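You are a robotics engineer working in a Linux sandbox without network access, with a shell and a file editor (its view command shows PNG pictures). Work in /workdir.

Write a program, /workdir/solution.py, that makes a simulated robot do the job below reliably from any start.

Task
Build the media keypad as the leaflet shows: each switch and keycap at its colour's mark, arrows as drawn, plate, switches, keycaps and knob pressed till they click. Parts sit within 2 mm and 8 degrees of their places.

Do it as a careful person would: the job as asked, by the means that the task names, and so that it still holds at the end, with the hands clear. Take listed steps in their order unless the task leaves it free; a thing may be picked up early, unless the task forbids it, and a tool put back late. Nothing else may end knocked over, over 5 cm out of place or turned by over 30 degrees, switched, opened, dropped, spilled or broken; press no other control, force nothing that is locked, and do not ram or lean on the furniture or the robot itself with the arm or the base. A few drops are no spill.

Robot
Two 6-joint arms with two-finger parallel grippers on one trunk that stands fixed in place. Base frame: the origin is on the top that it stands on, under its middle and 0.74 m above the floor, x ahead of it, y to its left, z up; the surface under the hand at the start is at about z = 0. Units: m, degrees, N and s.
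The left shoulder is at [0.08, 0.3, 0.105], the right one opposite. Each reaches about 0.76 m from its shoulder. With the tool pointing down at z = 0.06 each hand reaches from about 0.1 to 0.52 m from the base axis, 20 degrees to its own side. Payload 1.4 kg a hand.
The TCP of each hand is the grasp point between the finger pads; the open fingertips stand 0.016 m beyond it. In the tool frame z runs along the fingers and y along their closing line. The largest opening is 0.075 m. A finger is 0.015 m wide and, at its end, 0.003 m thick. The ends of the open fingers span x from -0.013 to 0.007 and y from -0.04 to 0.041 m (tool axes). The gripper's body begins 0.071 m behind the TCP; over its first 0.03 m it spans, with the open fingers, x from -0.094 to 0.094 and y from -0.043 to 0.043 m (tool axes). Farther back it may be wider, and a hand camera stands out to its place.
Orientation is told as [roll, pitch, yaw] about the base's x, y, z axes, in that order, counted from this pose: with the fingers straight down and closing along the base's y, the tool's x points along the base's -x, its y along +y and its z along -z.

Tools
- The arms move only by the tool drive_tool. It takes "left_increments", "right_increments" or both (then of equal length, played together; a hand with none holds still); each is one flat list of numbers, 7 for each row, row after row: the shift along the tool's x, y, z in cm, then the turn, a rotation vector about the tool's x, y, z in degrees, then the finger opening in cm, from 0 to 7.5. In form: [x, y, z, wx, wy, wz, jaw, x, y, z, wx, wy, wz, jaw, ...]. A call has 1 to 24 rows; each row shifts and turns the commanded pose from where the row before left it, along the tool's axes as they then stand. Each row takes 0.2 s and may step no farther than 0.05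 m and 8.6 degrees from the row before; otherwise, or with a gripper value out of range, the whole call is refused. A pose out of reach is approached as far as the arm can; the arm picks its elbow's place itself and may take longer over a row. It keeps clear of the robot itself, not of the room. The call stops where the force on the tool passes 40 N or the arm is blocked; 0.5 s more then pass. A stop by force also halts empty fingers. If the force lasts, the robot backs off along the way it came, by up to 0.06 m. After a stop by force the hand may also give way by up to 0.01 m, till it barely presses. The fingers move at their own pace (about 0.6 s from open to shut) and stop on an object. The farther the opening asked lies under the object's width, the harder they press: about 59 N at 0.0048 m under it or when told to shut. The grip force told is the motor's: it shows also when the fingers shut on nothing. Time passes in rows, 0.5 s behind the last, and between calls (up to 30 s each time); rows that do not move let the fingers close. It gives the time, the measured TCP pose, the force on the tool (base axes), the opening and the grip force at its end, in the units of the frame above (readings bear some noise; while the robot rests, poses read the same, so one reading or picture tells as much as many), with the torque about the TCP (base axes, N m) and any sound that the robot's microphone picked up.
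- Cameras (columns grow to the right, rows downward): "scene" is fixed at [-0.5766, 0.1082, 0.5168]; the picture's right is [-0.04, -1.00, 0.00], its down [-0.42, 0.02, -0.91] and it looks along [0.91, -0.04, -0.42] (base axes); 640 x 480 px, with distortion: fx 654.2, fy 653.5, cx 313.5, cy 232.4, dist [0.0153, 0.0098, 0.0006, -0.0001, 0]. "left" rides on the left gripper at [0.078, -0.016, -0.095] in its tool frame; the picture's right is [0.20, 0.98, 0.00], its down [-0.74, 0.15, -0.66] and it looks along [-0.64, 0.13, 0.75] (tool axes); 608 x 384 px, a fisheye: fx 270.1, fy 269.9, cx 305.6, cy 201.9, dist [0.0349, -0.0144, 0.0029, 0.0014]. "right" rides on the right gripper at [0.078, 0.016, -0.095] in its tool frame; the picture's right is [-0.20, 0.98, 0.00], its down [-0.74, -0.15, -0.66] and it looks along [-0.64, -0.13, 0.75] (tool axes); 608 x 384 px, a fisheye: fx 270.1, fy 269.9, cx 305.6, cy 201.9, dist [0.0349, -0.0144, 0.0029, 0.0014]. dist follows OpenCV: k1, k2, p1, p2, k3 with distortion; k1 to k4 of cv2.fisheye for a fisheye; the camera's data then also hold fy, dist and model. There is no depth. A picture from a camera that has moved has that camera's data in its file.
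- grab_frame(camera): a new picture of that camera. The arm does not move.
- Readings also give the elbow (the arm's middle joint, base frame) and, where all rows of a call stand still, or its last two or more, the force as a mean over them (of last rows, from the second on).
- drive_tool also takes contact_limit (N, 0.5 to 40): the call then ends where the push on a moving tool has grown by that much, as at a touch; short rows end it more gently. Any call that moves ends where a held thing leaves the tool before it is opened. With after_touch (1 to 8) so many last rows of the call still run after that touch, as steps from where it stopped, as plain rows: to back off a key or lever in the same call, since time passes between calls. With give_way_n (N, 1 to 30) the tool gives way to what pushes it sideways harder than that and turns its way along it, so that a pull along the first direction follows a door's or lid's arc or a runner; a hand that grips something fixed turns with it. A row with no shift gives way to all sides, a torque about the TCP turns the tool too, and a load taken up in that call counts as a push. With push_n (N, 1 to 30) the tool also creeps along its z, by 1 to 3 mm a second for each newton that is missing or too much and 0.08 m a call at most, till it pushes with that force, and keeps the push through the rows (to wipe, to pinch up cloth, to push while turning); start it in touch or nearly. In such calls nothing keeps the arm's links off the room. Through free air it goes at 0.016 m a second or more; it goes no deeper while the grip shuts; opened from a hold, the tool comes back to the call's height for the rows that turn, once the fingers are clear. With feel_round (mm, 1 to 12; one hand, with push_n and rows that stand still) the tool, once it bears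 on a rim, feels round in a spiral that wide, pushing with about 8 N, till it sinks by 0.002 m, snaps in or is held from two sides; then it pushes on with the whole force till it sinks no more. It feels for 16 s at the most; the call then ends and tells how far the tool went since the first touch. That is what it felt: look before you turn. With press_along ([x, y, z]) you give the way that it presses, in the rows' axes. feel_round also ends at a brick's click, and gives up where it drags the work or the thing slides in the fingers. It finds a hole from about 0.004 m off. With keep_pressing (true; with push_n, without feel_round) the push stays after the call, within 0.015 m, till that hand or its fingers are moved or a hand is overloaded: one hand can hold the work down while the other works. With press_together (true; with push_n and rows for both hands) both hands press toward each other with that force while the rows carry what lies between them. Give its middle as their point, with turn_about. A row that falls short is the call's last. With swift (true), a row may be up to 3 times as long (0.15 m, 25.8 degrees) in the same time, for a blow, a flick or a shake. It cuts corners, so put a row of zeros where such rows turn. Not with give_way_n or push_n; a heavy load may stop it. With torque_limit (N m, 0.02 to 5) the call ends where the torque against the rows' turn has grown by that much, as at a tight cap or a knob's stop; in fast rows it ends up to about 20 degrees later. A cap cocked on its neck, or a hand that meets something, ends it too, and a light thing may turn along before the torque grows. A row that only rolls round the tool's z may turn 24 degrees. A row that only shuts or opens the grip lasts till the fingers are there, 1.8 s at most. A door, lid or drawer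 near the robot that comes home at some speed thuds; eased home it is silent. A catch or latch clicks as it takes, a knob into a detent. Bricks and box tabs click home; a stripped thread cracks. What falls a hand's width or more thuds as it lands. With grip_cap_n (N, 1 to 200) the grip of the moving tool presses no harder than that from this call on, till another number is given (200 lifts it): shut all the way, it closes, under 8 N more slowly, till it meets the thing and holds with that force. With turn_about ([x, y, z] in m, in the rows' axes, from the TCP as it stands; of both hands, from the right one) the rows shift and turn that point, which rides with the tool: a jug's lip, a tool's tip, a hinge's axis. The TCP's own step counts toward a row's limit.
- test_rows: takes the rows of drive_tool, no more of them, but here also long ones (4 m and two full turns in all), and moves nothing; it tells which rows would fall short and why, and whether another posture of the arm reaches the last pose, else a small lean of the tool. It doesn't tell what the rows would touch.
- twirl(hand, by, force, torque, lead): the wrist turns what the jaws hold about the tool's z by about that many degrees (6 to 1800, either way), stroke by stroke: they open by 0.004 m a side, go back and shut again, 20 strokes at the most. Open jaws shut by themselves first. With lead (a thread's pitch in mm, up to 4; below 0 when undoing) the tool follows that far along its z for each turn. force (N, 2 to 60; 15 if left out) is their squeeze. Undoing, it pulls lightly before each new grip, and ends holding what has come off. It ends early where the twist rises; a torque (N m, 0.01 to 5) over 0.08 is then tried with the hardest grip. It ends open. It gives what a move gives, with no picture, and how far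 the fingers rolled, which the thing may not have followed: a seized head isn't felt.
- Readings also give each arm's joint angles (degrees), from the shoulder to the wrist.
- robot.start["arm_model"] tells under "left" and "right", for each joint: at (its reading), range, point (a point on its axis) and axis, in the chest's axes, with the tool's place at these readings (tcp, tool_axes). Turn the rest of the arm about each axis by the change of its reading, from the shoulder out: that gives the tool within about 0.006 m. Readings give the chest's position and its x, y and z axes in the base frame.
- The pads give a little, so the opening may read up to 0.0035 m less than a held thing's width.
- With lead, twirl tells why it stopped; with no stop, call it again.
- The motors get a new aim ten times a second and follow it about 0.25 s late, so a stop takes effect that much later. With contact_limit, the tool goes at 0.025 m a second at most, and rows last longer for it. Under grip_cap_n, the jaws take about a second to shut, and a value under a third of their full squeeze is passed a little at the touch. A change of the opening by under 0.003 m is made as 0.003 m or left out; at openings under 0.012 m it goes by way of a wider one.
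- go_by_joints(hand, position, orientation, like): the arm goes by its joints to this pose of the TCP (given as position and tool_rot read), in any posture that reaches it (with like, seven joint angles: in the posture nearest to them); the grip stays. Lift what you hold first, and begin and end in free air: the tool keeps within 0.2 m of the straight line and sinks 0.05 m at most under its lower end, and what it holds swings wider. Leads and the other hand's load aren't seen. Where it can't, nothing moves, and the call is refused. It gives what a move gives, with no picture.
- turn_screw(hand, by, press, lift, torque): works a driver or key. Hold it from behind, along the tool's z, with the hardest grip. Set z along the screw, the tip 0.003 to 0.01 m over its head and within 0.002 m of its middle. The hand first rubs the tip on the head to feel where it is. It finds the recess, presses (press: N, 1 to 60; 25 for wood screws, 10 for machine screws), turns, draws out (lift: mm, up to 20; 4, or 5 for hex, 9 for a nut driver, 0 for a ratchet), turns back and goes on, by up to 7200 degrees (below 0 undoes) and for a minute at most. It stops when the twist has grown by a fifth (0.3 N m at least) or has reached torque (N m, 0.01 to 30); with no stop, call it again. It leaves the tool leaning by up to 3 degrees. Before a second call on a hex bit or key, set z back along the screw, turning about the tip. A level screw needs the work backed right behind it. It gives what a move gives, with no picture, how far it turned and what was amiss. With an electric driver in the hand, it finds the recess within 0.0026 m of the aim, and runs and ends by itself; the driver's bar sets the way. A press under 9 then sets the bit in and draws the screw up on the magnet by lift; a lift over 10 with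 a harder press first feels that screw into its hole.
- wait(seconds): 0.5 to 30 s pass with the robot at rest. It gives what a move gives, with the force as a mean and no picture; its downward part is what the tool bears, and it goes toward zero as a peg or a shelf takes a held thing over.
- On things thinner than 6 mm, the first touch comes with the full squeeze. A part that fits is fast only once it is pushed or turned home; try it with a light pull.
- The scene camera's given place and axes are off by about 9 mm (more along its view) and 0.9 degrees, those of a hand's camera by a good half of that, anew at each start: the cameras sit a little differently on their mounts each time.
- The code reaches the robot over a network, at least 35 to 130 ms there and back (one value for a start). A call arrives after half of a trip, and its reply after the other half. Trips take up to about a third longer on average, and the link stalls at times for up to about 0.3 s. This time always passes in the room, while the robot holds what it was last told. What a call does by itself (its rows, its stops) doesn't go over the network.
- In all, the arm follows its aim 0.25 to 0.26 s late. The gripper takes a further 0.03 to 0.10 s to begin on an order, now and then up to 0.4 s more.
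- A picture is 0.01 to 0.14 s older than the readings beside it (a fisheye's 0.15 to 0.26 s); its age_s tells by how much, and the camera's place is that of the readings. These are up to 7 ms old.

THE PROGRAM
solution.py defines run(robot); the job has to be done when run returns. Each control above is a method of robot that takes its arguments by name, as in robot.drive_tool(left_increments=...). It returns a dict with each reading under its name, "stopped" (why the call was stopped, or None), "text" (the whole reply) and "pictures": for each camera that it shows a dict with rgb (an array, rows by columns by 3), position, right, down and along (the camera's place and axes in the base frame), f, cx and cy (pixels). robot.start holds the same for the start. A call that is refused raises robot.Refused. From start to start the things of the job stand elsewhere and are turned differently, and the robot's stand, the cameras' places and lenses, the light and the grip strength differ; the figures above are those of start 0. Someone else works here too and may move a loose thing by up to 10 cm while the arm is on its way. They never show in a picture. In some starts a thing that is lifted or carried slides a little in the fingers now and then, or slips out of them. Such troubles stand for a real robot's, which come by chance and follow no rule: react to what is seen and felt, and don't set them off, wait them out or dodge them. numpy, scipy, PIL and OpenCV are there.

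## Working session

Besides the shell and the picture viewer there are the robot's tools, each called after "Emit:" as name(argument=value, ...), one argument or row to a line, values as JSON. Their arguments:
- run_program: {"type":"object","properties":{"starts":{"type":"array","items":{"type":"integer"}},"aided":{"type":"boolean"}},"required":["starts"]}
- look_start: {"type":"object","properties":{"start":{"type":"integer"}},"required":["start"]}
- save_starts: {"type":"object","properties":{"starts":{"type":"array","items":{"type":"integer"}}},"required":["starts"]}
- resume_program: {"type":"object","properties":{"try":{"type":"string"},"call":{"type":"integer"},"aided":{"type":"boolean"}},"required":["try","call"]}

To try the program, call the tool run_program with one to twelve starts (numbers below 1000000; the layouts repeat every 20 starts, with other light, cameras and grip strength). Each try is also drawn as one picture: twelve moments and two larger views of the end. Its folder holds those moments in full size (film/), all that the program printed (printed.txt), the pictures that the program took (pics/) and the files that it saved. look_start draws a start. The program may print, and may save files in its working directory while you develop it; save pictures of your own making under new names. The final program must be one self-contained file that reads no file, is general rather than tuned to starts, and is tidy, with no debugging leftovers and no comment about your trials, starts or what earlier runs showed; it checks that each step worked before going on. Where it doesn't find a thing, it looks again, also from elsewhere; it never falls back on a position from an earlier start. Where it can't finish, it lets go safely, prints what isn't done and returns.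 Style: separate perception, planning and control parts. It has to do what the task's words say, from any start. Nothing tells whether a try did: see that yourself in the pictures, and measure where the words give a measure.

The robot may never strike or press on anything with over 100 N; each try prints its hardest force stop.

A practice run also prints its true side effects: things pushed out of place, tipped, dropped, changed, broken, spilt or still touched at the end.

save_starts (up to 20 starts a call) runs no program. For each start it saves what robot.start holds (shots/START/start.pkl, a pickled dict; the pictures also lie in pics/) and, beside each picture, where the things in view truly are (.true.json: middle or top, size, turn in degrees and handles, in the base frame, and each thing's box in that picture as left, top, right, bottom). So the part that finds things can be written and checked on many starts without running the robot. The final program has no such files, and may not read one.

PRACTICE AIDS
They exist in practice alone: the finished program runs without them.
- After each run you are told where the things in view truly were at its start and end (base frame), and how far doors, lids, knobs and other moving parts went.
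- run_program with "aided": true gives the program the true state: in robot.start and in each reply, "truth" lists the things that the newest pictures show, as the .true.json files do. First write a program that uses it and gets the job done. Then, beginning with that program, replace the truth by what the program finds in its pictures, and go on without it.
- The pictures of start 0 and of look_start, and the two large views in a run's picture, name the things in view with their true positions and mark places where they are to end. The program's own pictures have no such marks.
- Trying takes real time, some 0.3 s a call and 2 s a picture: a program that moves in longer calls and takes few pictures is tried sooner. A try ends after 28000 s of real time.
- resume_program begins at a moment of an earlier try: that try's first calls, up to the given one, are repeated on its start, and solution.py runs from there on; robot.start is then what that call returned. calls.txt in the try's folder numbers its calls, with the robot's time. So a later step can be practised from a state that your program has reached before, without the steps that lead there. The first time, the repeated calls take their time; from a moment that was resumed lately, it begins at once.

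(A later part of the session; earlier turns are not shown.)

```bash
cd /workdir; ls; wc -l src/*
```

```text
dev
pics
runs
shots
solution.py
src
src_016
src_018
src_019
src_020
src_022
src_023
src_024
src_025
src_026
start0
truth.py
v
   190 src/a_geometry.py
   247 src/b_shapes.py
   220 src/c_view.py
   286 src/d_belief.py
   548 src/e_sight.py
   285 src/f_plan.py
   155 src/h_control.py
   406 src/i_job.py
  2337 total
```

View /workdir/v/a.png

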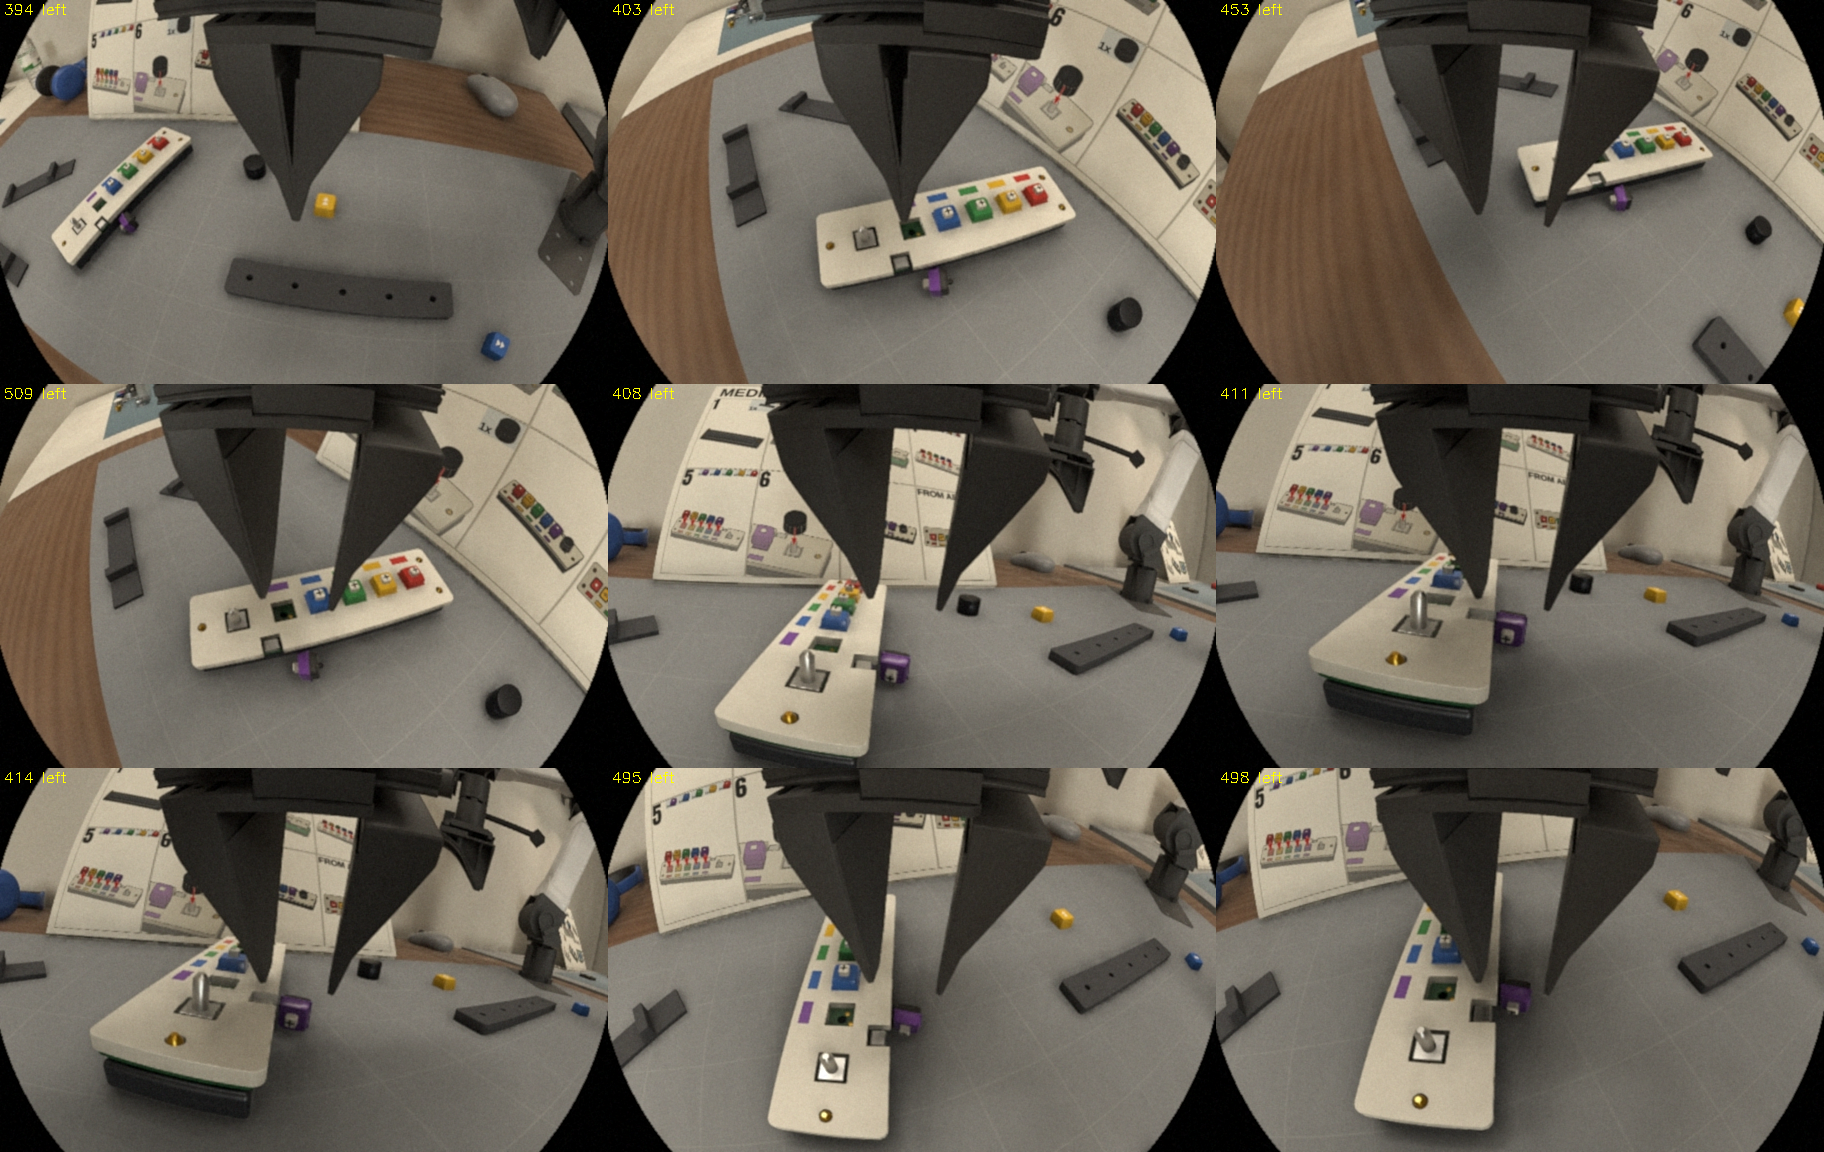

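```bash
cd /workdir; cp -r src src_028; cat src/a_geometry.py src/b_shapes.py
```

```text
"""Builds the media keypad: board, plate, five switches, five keycaps and the knob.

Lengths are in mm and angles in degrees unless said otherwise. A pose is a 4x4 matrix.
A twist is a shift and a rotation vector (rad) about a frame's own origin, in its parent's axes.
"""
import contextlib
import itertools
from dataclasses import dataclass

import cv2
import numpy as np
from scipy.linalg import block_diag
from scipy.ndimage import binary_fill_holes
from scipy.spatial import ConvexHull
from scipy.spatial.transform import Rotation

# ======================================================================================
# Geometry
# ======================================================================================

DEG = np.pi / 180
X, Y, Z = np.eye(3)
POINTING_DOWN = np.diag([-1.0, 1.0, -1.0])


def spin(vector):
    """Rotation matrix of a rotation vector (rad)."""
    return cv2.Rodrigues(np.array(vector, float))[0]


def spin_about(axis, angles):
    """Rotation matrices about the axis of that number, for one angle (rad) or a stack of them."""
    cross = np.cross(np.eye(3), np.eye(3)[axis])
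    angles = np.asarray(angles)[..., None, None]
    return np.eye(3) + np.sin(angles) * cross + (1 - np.cos(angles)) * cross @ cross


def spin_vector(rotation):
    return Rotation.from_matrix(rotation).as_rotvec()


def pose(position=(0, 0, 0), rotation=None):
    matrix = np.eye(4)
    matrix[:3, 3] = position
    if rotation is not None:
        matrix[:3, :3] = rotation
    return matrix


def turn(axis, degrees):
    return pose(rotation=spin(axis * degrees * DEG))


def shift(x=0.0, y=0.0, z=0.0):
    return pose((x, y, z))


def inverse(frame):
    return pose(-frame[:3, :3].T @ frame[:3, 3], frame[:3, :3].T)


def apply(frame, points):
    """Points in the parent of one frame, or of each of a stack of frames."""
    if frame.ndim == 2:
        return np.asarray(points, float) @ frame[:3, :3].T + frame[:3, 3]
    return points @ frame[:, :3, :3].transpose(0, 2, 1) + frame[:, None, :3, 3]


def moved(frame, twist):
    return pose(frame[:3, 3] + twist[:3], spin(twist[3:]) @ frame[:3, :3])


def twist_between(start, end):
    return np.r_[end[:3, 3] - start[:3, 3], spin_vector(end[:3, :3] @ start[:3, :3].T)]


def gap(start, end):
    """Distance and angle between two poses."""
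    twist = twist_between(start, end)
    return np.linalg.norm(twist[:3]), np.linalg.norm(twist[3:]) / DEG


def carried_twist(lever):
    """Matrix that takes a body's twist to the twist of a frame at that lever from its origin."""
    matrix = np.eye(6)
    matrix[:3, 3:] = np.cross(np.eye(3), lever).T
    return matrix


def twist_axes(rotation):
    return np.kron(np.eye(2), rotation)


def unit(vectors):
    return vectors / (np.linalg.norm(vectors, axis=-1, keepdims=True) + 1e-12)


def spread(shifts, turns):
    """Covariance of a twist from its standard deviations in mm and degrees."""
    return np.diag(np.r_[np.ones(3) * shifts, np.ones(3) * turns * DEG] ** 2)


def ramp(values, low, high):
    """Rises from 0 at low to 1 at high."""
    return np.clip((values - low) / (high - low), 0, 1)


def tilt(frames):
    """Angle between the vertical and the z axis of a frame, or of each of a stack of them."""
    return np.arccos(frames[..., 2, 2].clip(-1, 1)) / DEG


def distance_to_segment(points, start, end):
    along = end - start
    share = (((points - start) * along).sum(-1, keepdims=True) / (along * along).sum(-1, keepdims=True)).clip(0, 1)
    return np.linalg.norm(points - start - share * along, axis=-1)


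class Solid:
    """A convex body of one tone, with convex holes through it. With no step its edges are not looked for."""

    def __init__(self, tone, vertices, holes=(), step=1.5):
        self.tone, self.step = tone, step
        self.vertices = np.array(vertices, float)
        self.holes = [Solid(tone, hole, step=step and min(step, 2.5)) for hole in holes]
        self.centre = self.vertices.mean(0)
        self.radius = np.linalg.norm(self.vertices - self.centre, axis=1).max()
        hull = ConvexHull(self.vertices)
        self.planes = hull.equations[np.unique(hull.equations.round(4), axis=0, return_index=True)[1]]
        edges = [np.delete(hull.simplices[face], corner)
                 for face, neighbours in enumerate(hull.neighbors)
                 for corner, other in enumerate(neighbours)
                 if other > face and hull.equations[face, :3] @ hull.equations[other, :3] < 0.9999]
        self.samples = self._sample(np.array(edges), step)

    def placed(self, frame, step):
        return Solid(self.tone, apply(frame, self.vertices), [apply(frame, hole.vertices) for hole in self.holes], step)

    def _sample(self, edges, step):
        """Points along the edges, as the edge's two vertices, the share of the way and the count."""
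        lengths = np.linalg.norm(self.vertices[edges[:, 1]] - self.vertices[edges[:, 0]], axis=1)
        counts = (np.maximum(1, np.round(lengths / (step or 1))) * (lengths > 0.3) * bool(step)).astype(int)
        shares = np.array([(k + 0.5) / n for n in counts for k in range(n)])
        return (*np.repeat(edges, counts, axis=0).T, shares, np.repeat(counts, counts))

    def edge_points(self):
        """Points on all edges, and the piece of edge that each stands for."""
        first, second, shares, counts = self.samples
        along = self.vertices[second] - self.vertices[first]
        own = (self.vertices[first] + shares[:, None] * along, along / counts[:, None])
        return [np.vstack(part) for part in zip(own, *(hole.edge_points() for hole in self.holes))]

    def _span(self, eye, rays):
        slope = rays @ self.planes[:, :3].T
        slope[slope == 0] = 1e-12
        reach = -(self.planes[:, :3] @ eye + self.planes[:, 3]) / slope
        return np.where(slope < 0, reach, 0).max(1), np.where(slope > 0, reach, np.inf).min(1)

    def depth(self, eye, rays):
        """How far each ray goes till it meets the solid; infinite where it misses."""
        depth = np.full(len(rays), np.inf)
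        offset = self.centre - eye
        near = np.flatnonzero(offset @ offset - (rays @ offset) ** 2 < self.radius ** 2)
        if len(near):
            enter, leave = self._span(eye, rays[near])
            for hole in self.holes:
                start, end = hole._span(eye, rays[near])
                enter = np.where((start <= enter + 1e-4) & (enter < end), end + 1e-4, enter)
            depth[near] = np.where(enter < leave, enter, np.inf)
        return depth


def ring(radius, z, x=0.0, y=0.0, sides=16):
    angles = np.arange(sides) * 2 * np.pi / sides
    radius = radius / np.cos(np.pi / sides) ** (2 / 3)
    return np.c_[x + radius * np.cos(angles), y + radius * np.sin(angles), np.full(sides, z)]


def rectangle(half_x, half_y, z, x=0.0, y=0.0, corner=0.0):
    """Outline of a level rectangle with rounded corners."""
    angles = np.array([0, 45, 90]) * DEG if corner else np.zeros(1)
    quarter = np.c_[half_x + corner * (np.cos(angles) - 1), half_y + corner * (np.sin(angles) - 1)]
    outline = np.vstack([quarter * signs for signs in itertools.product((1, -1), repeat=2)])
    return np.c_[outline + (x, y), np.full(len(outline), z)]


def prism(outline, height):
    return np.vstack([outline, outline + height * Z])


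# ======================================================================================
# The parts and the robot, as known beforehand
# ======================================================================================
# The keypad's x points toward the knob and the colour marks lie at -y. Each part's origin
# is the middle of its lowest face when it stands as it will in the keypad.

COLOURS = ("red", "yellow", "green", "blue", "purple")
KEY_X = dict(zip(COLOURS, (-64, -41, -18, 5, 28)))
KNOB_X = 58
PINS = ((-81, 15), (-81, -15), (81, 0))


def bore(radius, low, high, x=0.0, y=0.0):
    return prism(ring(radius, low, x, y, 12), high - low)


def taper(low_half, low, high_half, high, corner=0.0):
    return np.vstack([rectangle(half, half, z, corner=corner) for half, z in ((low_half, low), (high_half, high))])


def case_shape():
    solids = [Solid("black", prism(rectangle(87.4, 22.6, 3, corner=1.5), 9), step=4),
              *(Solid("black", prism(rectangle(72, 3.5, 12, y=y), 3.3), step=8) for y in (-15.6, 15.6)),
              Solid("black", prism(rectangle(88, 23.5, 0), 4), step=None)]
    for pin in PINS:
        solids.append(Solid("brass", bore(3.7, 12, 15.4, *pin)))
        solids.append(Solid("brass", np.vstack([bore(2.2, 15.4, 21.8, *pin), ring(0.8, 24, *pin, 12)])))
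    return solids


def board_shape():
    holes = [bore(2.88, 0, 1.4, *pin) for pin in PINS] + [bore(2.27, 0, 1.4, x) for x in KEY_X.values()]
    return [Solid("board", prism(rectangle(88, 23.95, 0, corner=3), 1.4), holes, step=4),
            Solid("steel", prism(rectangle(6, 6, 1.4, KNOB_X), 5.2), step=None),
            Solid("steel", bore(3, 6.6, 19, KNOB_X)),
            Solid("steel", prism(rectangle(4.5, 3.7, 1.4, 40, 20.5), 3.2), step=None)]


def plate_shape():
    holes = [bore(2.92, -0.1, 5, *pin) for pin in PINS]
    holes += [taper(7.3, -0.1, 7.17, 5) + x * X for x in (*KEY_X.values(), KNOB_X)]
    holes.append(prism(rectangle(6, 6, -0.1, 40, 21), 5.1))
    marks = [Solid(colour, prism(rectangle(6.96, 2.95, 5, x, -19), 0.03), step=3) for colour, x in KEY_X.items()]
    return [Solid("white", prism(rectangle(89, 26, -0.1, corner=3.5), 5.1), holes, step=4), *marks]


def switch_shape(colour):
    return [Solid("black", prism(ring(1.9, 0, sides=8), 3)),
            Solid("black", taper(6.55, 3.05, 6.91, 7.57, 0.94)),
            Solid(colour, taper(7.62, 7.57, 7.62, 8.65)),
            Solid(colour, taper(7.6, 8.65, 6.53, 13.91, 1.84)),
            Solid("white", taper(2.61, 13.91, 2.61, 17.91), step=1.2)]


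CAP_TOP = 10.93


def keycap_shape(colour):
    def arrow(back, tip, half):
        return np.array([(back, -half, CAP_TOP), (back, half, CAP_TOP), (tip, 0, CAP_TOP)])

    double = [arrow(-4.04, -0.29, 2.88), arrow(0.23, 4.04, 2.88)]
    signs = {"red": [ring(3.1, CAP_TOP, sides=12)], "yellow": [half * (-1, 1, 1) for half in double],
             "green": [arrow(-2.18, 3.28, 4.25)], "blue": double, "purple": [rectangle(2.85, 2.85, CAP_TOP)]}
    body = np.vstack([rectangle(9.03, 9.03, 0, corner=2.23), rectangle(7.71, 7.71, CAP_TOP, corner=1.95)])
    return [Solid(colour, body), *(Solid("white", prism(sign, 0.05), step=1.2) for sign in signs[colour])]


def knob_shape(skirt_step):
    top = [ring(radius, z, sides=24) for radius, z in ((10.66, 10), (10.66, 14.4), (10.4, 14.9))]
    return [Solid("black", np.vstack(top), step=2.5), Solid("black", prism(ring(10.66, 0, sides=24), 10), step=skirt_step)]


# One finger in the tool's frame, with its pad at y = 0: its cross sections from tip to root.
TIP_X, TIP_Z = 1.5, 15.5
TIP = np.array([TIP_X, 0, TIP_Z])
FINGER = ([(6.9, 0, TIP_Z), (6.9, 2.8, TIP_Z), (-3.9, 0, TIP_Z), (-3.9, 2.8, TIP_Z), (-15.7, 0, 2.6)],
          [(7.05, 0.86, -11.7), (7.05, 7.5, -11.7), (-28.7, 0.86, -11.7), (-28.7, 4, -11.7)],
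          [(7, 3.4, -53.9), (7, 25.2, -53.9), (-66.3, 3.4, -53.9), (-66.3, 8, -53.9)],
          [(7, 4.4, -78.4), (7, 25, -78.4), (-86, 4.4, -78.4), (-86, 12, -78.4)])


def fingers_shape(opening):
    return [Solid("finger", (np.array(low + high) + opening / 2 * Y) * (1, side, 1), step=3)
            for side in (1, -1) for low, high in zip(FINGER, FINGER[1:])]


def hand_probes(opening):
    """Points on the outside of the fingers, the gripper's body, the camera and the wrist."""
    heights = (-78.4, -53.9, -11.7, 2.6, TIP_Z)
    sections = [(7, 25, -86, 12), (7, 25, -66, 8), (7, 7.5, -29, 4), (7, 5, -16, 2), (7, 2.8, -3.9, 2.8)]
    finger = [(7, 0, TIP_Z), (-3.9, 0, TIP_Z), (-16, 0, 2.6)]
    for z in (TIP_Z, 9, 2.6, -4.5, -12, -25, -40, -54, -71):
        corners = np.array([np.interp(z, heights, values) for values in zip(*sections)])
        finger += [(*point, z) for point in np.linspace(corners[:2], corners[2:], 4)]
    finger = np.array(finger) + opening / 2 * Y
    boxes = (((-94, 10), range(-45, 46, 15), (-71, -101)), ((-110,), range(-45, 46, 15), (-103,)),
             ((63, 97), (-33, 0, 33), (-83, -117)), ((-80, -8), (-36, 36), (-140, -210)))
    return np.vstack([finger, finger * (1, -1, 1), *(list(itertools.product(*box)) for box in boxes)])


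def hand_balls(opening, sign):
    """Centres and radii of the balls that the robot keeps clear of itself."""
    finger = np.array([(0, 0, 8, 11), (-10, -1, -31, 26), (-13, 8, -65, 29), (-78, 10, -63, 24)]) + (0, opening / 2, 0, 0)
    balls = np.vstack([finger, finger * (1, -1, 1, 1), (-43, 0, -119, 32), (-48, 0, -180, 43), (84, sign * 19, -115, 20)])
    return balls[:, :3], balls[:, 3]


@dataclass
class Design:
    """What the leaflet tells of a part, and how it is handled."""

    name: str
    solids: list
    tone: str               # the colour by which it is spotted
    seat: tuple = ()        # its origin in the keypad
    turns: tuple = (0,)     # the turns about its upright at which it looks the same
    rests: tuple = ()       # the other ways in which it may lie, as turns about its x and y
    widths: dict = None     # for each turn of the fingers about its upright, the width between them
    diagonal: float = 0     # its width across the corners, if it may be moved to a better place by them
    grip: tuple = ()        # the point that is gripped
    floor: float = 0        # how low the fingers may reach on it
    rim: float = 0          # how high over its seat it is caught when the aim is off
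    sunk: float = 0         # how high it seems to stand at most once it has gone in
    force: float = 0        # the hardest push (N) to make it click; none where it only lies in place
    crown: tuple = ()       # the point on which a fingertip may press it home
    clarity: float = 0      # the share of its outline that a picture must show for it to be recognised
    matt: list = None       # its shape for a fit in the hand, without the edges that fade as they mirror the plate
    reversible: bool = False    # whether it looks the same upside down

    def resting(self):
        """Its poses on a level top, upright first."""
        points = np.vstack([solid.vertices for solid in self.solids])
        frames = [turn(X, roll) @ turn(Y, pitch) for roll, pitch in ((0, 0), *self.rests)]
        return [shift(z=-apply(frame, points)[:, 2].min()) @ frame for frame in frames]

    def grasps(self):
        """Tool poses in its frame, with their widths. However the tool is pitched, it reaches to the floor."""
        ways = [(yaw, pitch, width) for yaw, width in self.widths.items() for pitch in range(-180, 180, 15)]
        ways += [(yaw, pitch, self.diagonal) for yaw in range(45, 360, 90) for pitch in range(-30, 31, 15) if self.diagonal]
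        for yaw, pitch, width in ways:
            slant = abs((pitch + 45) % 90 - 45) * DEG
            depth = (self.grip[2] - self.floor - 5.4 * np.sin(slant)) / np.cos(slant)
            axes = turn(Z, yaw) @ pose(rotation=POINTING_DOWN) @ turn(Y, pitch)
            yield shift(*self.grip) @ axes @ shift(-TIP_X, 0, depth - TIP_Z), width


def designs():
    """The case, then the other parts in the leaflet's order."""
    quarters = (0, 90, 180, 270)
    yield Design("keypad case", case_shape(), "black")
    yield Design("circuit board", board_shape(), "green", (0, 0, 15.4), rests=((0, 12), (0, -12), (0, 25), (0, -25)),
                 widths=dict.fromkeys(quarters, 12), grip=(KNOB_X, 0, 4.5), floor=2.8, rim=8.6, sunk=4.5)
    yield Design("switch plate", plate_shape(), "white", (0, 0, 17),
                 widths={0: 52, 180: 52}, grip=(0, 0, 2.5), floor=0.8, rim=7, sunk=3.2, force=32, crown=(0, 15, 5))
    for colour, x in KEY_X.items():
        yield Design(colour + " key switch", switch_shape(colour), colour, (x, 0, 14.44),
                     quarters, ((0, 99), (0, 31), (0, 78), (0, 137)),
                     widths=dict.fromkeys(quarters, 15), diagonal=20, grip=(0, 0, 11.5), floor=9.4,
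                     rim=4.6, sunk=1.5, force=20, crown=(0, 0, 18), clarity=0.71)
    for colour, x in KEY_X.items():
        yield Design(colour + " keycap", keycap_shape(colour), colour, (x, 0, 30.3),
                     quarters if colour in ("red", "purple") else (0,), ((97, 0), (-97, 0), (0, 97), (0, -97), (180, 0)),
                     widths=dict.fromkeys(quarters, 17.5), diagonal=23, grip=(0, 0, 5.5), floor=3.5,
                     rim=2.2, sunk=0.5, force=24, crown=(0, 0, CAP_TOP), clarity=0.86)
    twelfths = tuple(range(0, 360, 30))
    yield Design("volume knob", knob_shape(2.5), "black", (KNOB_X, 0, 24), twelfths, ((0, 90), (0, 180)),
                 widths=dict.fromkeys(twelfths, 21.3), grip=(0, 0, 7.5), floor=5,
                 rim=10.5, sunk=4, force=32, crown=(0, 0, 15), clarity=0.85, matt=knob_shape(None), reversible=True)


class Chain:
    """The links of one arm: swivel, shoulder, elbow, wrist pitch, wrist yaw and roll."""

    LOW = np.array([-148, -88, 2, -88, 2, -118.0])
    HIGH = np.array([173, 118, 175, 88, 178, 118.0])
    SHOULDER = np.array([20, 0, 105.0])
    UPPER, FORE, BEND, WRIST = 264.0, 252.25, 13.77, 74.5
    TOOL = np.array([44, 0, 165.9])
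    PARKED = np.array([0, -20, 115, 82, 90, 0.0])

    def __init__(self, side):
        self.sign = 1 if side == "right" else -1
        self.foot = np.array([60, -self.sign * 300.0, 0])

    def skeleton(self, joints):
        """Places of the shoulder, the elbow and the two wrist axes, for one set of joint angles or a stack."""
        swivel, shoulder, elbow, pitch = np.moveaxis(joints, -1, 0)[:4, ..., None] * DEG
        outward = np.cos(swivel) * X + self.sign * np.sin(swivel) * Y
        slopes = (shoulder, shoulder + elbow - self.BEND * DEG, shoulder + elbow + pitch)
        points = [self.foot + self.SHOULDER[0] * outward + self.SHOULDER[2] * Z]
        for length, slope in zip((self.UPPER, self.FORE, self.WRIST), slopes):
            points.append(points[-1] + length * (np.sin(slope) * outward + np.cos(slope) * Z))
        return points

    def tool(self, joints):
        swivel, shoulder, elbow, pitch, yaw, roll = np.moveaxis(joints, -1, 0) * DEG
        axes = (spin_about(2, self.sign * swivel) @ spin_about(1, shoulder + elbow + pitch)
                @ spin_about(0, self.sign * (yaw - np.pi / 2)) @ spin_about(2, self.sign * roll))
        tools = np.tile(np.eye(4), (*np.shape(swivel), 1, 1))
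        tools[..., :3, :3], tools[..., :3, 3] = axes, self.skeleton(joints)[-1] + axes @ self.TOOL
        return tools

    def slopes(self, joints, point=(0, 0, 0)):
        """Twist of a point of the tool per degree of each joint."""
        here, *nudged = self.tool(np.vstack([joints, joints + 0.01 * np.eye(6)])) @ pose(point)
        return np.array([twist_between(here, there) for there in nudged]).T / 0.01

    def joints(self, tools):
        """Joint angles for one tool pose or a stack of them; NaN where out of reach."""
        axes = tools[..., :3, :3]
        wrist = tools[..., :3, 3] - axes @ self.TOOL - self.foot
        swivel = np.arctan2(wrist[..., 1], wrist[..., 0])
        cos, sin = np.cos(swivel)[..., None], np.sin(swivel)[..., None]
        ahead = cos * axes[..., 0, :] + sin * axes[..., 1, :]
        aside = cos * axes[..., 1, :] - sin * axes[..., 0, :]
        slope = np.arctan2(ahead[..., 2], axes[..., 2, 2]) % (2 * np.pi)
        out = np.hypot(wrist[..., 0], wrist[..., 1]) - self.SHOULDER[0] - self.WRIST * np.sin(slope)
        up = wrist[..., 2] - self.SHOULDER[2] - self.WRIST * np.cos(slope)
        fold = (out ** 2 + up ** 2 - self.UPPER ** 2 - self.FORE ** 2) / (2 * self.UPPER * self.FORE)
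        fold = np.arccos(np.where(np.abs(fold) < 1, fold, np.nan))
        shoulder = np.arctan2(out, up) - np.arctan2(self.FORE * np.sin(fold), self.UPPER + self.FORE * np.cos(fold))
        elbow = fold + self.BEND * DEG
        yaw = np.pi / 2 - self.sign * np.arcsin(aside[..., 2].clip(-1, 1))
        roll = self.sign * np.arctan2(aside[..., 0], aside[..., 1])
        return np.stack([self.sign * swivel, shoulder, elbow, slope - shoulder - elbow, yaw, roll], -1) / DEG

    def margin(self, joints):
        """Degrees left to the nearest joint limit or to a stretched elbow."""
        low = np.maximum(self.LOW, (-180, -180, self.BEND + 12, -180, 0, -180))
        return np.nan_to_num(np.minimum(joints - low, self.HIGH - joints).min(-1), nan=-90)

    def clearance(self, joints, centres, radii, berth=0):
        """Room left between balls on the tool and the robot itself, with a berth round its pole and the other arm parked."""
        shoulder, elbow, wrist, _ = (point[:, None] for point in self.skeleton(joints))
        hand = apply(self.tool(joints), centres)
        forearm = wrist + np.array([0, 0.33, 0.5, 0.67, 0.83])[:, None] * (elbow - wrist)
        balls = np.concatenate([hand, forearm], 1) * (1, -self.sign, 1)
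        capsules = (((0, 0, 0), (0, 0, 22), 53 + berth), ((7, 0, 74), (-257, 0, 674), 23 + berth),
                    ((65, 220, 40), (65, 380, 40), 32), ((65, -220, 40), (65, -380, 40), 32),
                    ((80, -300, 105), (-10, -300, 353), 65), ((210, -300, 160), (215, -300, 250), 80),
                    ((215, -300, 260), (215, -300, 400), 130))
        room = np.min([distance_to_segment(balls, np.array(start), np.array(end)) - radius
                       for start, end, radius in capsules], axis=0) - np.r_[radii, 40, 35, 38, 38, 38]
        return np.minimum(room.min(1), (distance_to_segment(hand, shoulder, elbow) - radii - 43).min(1))
```

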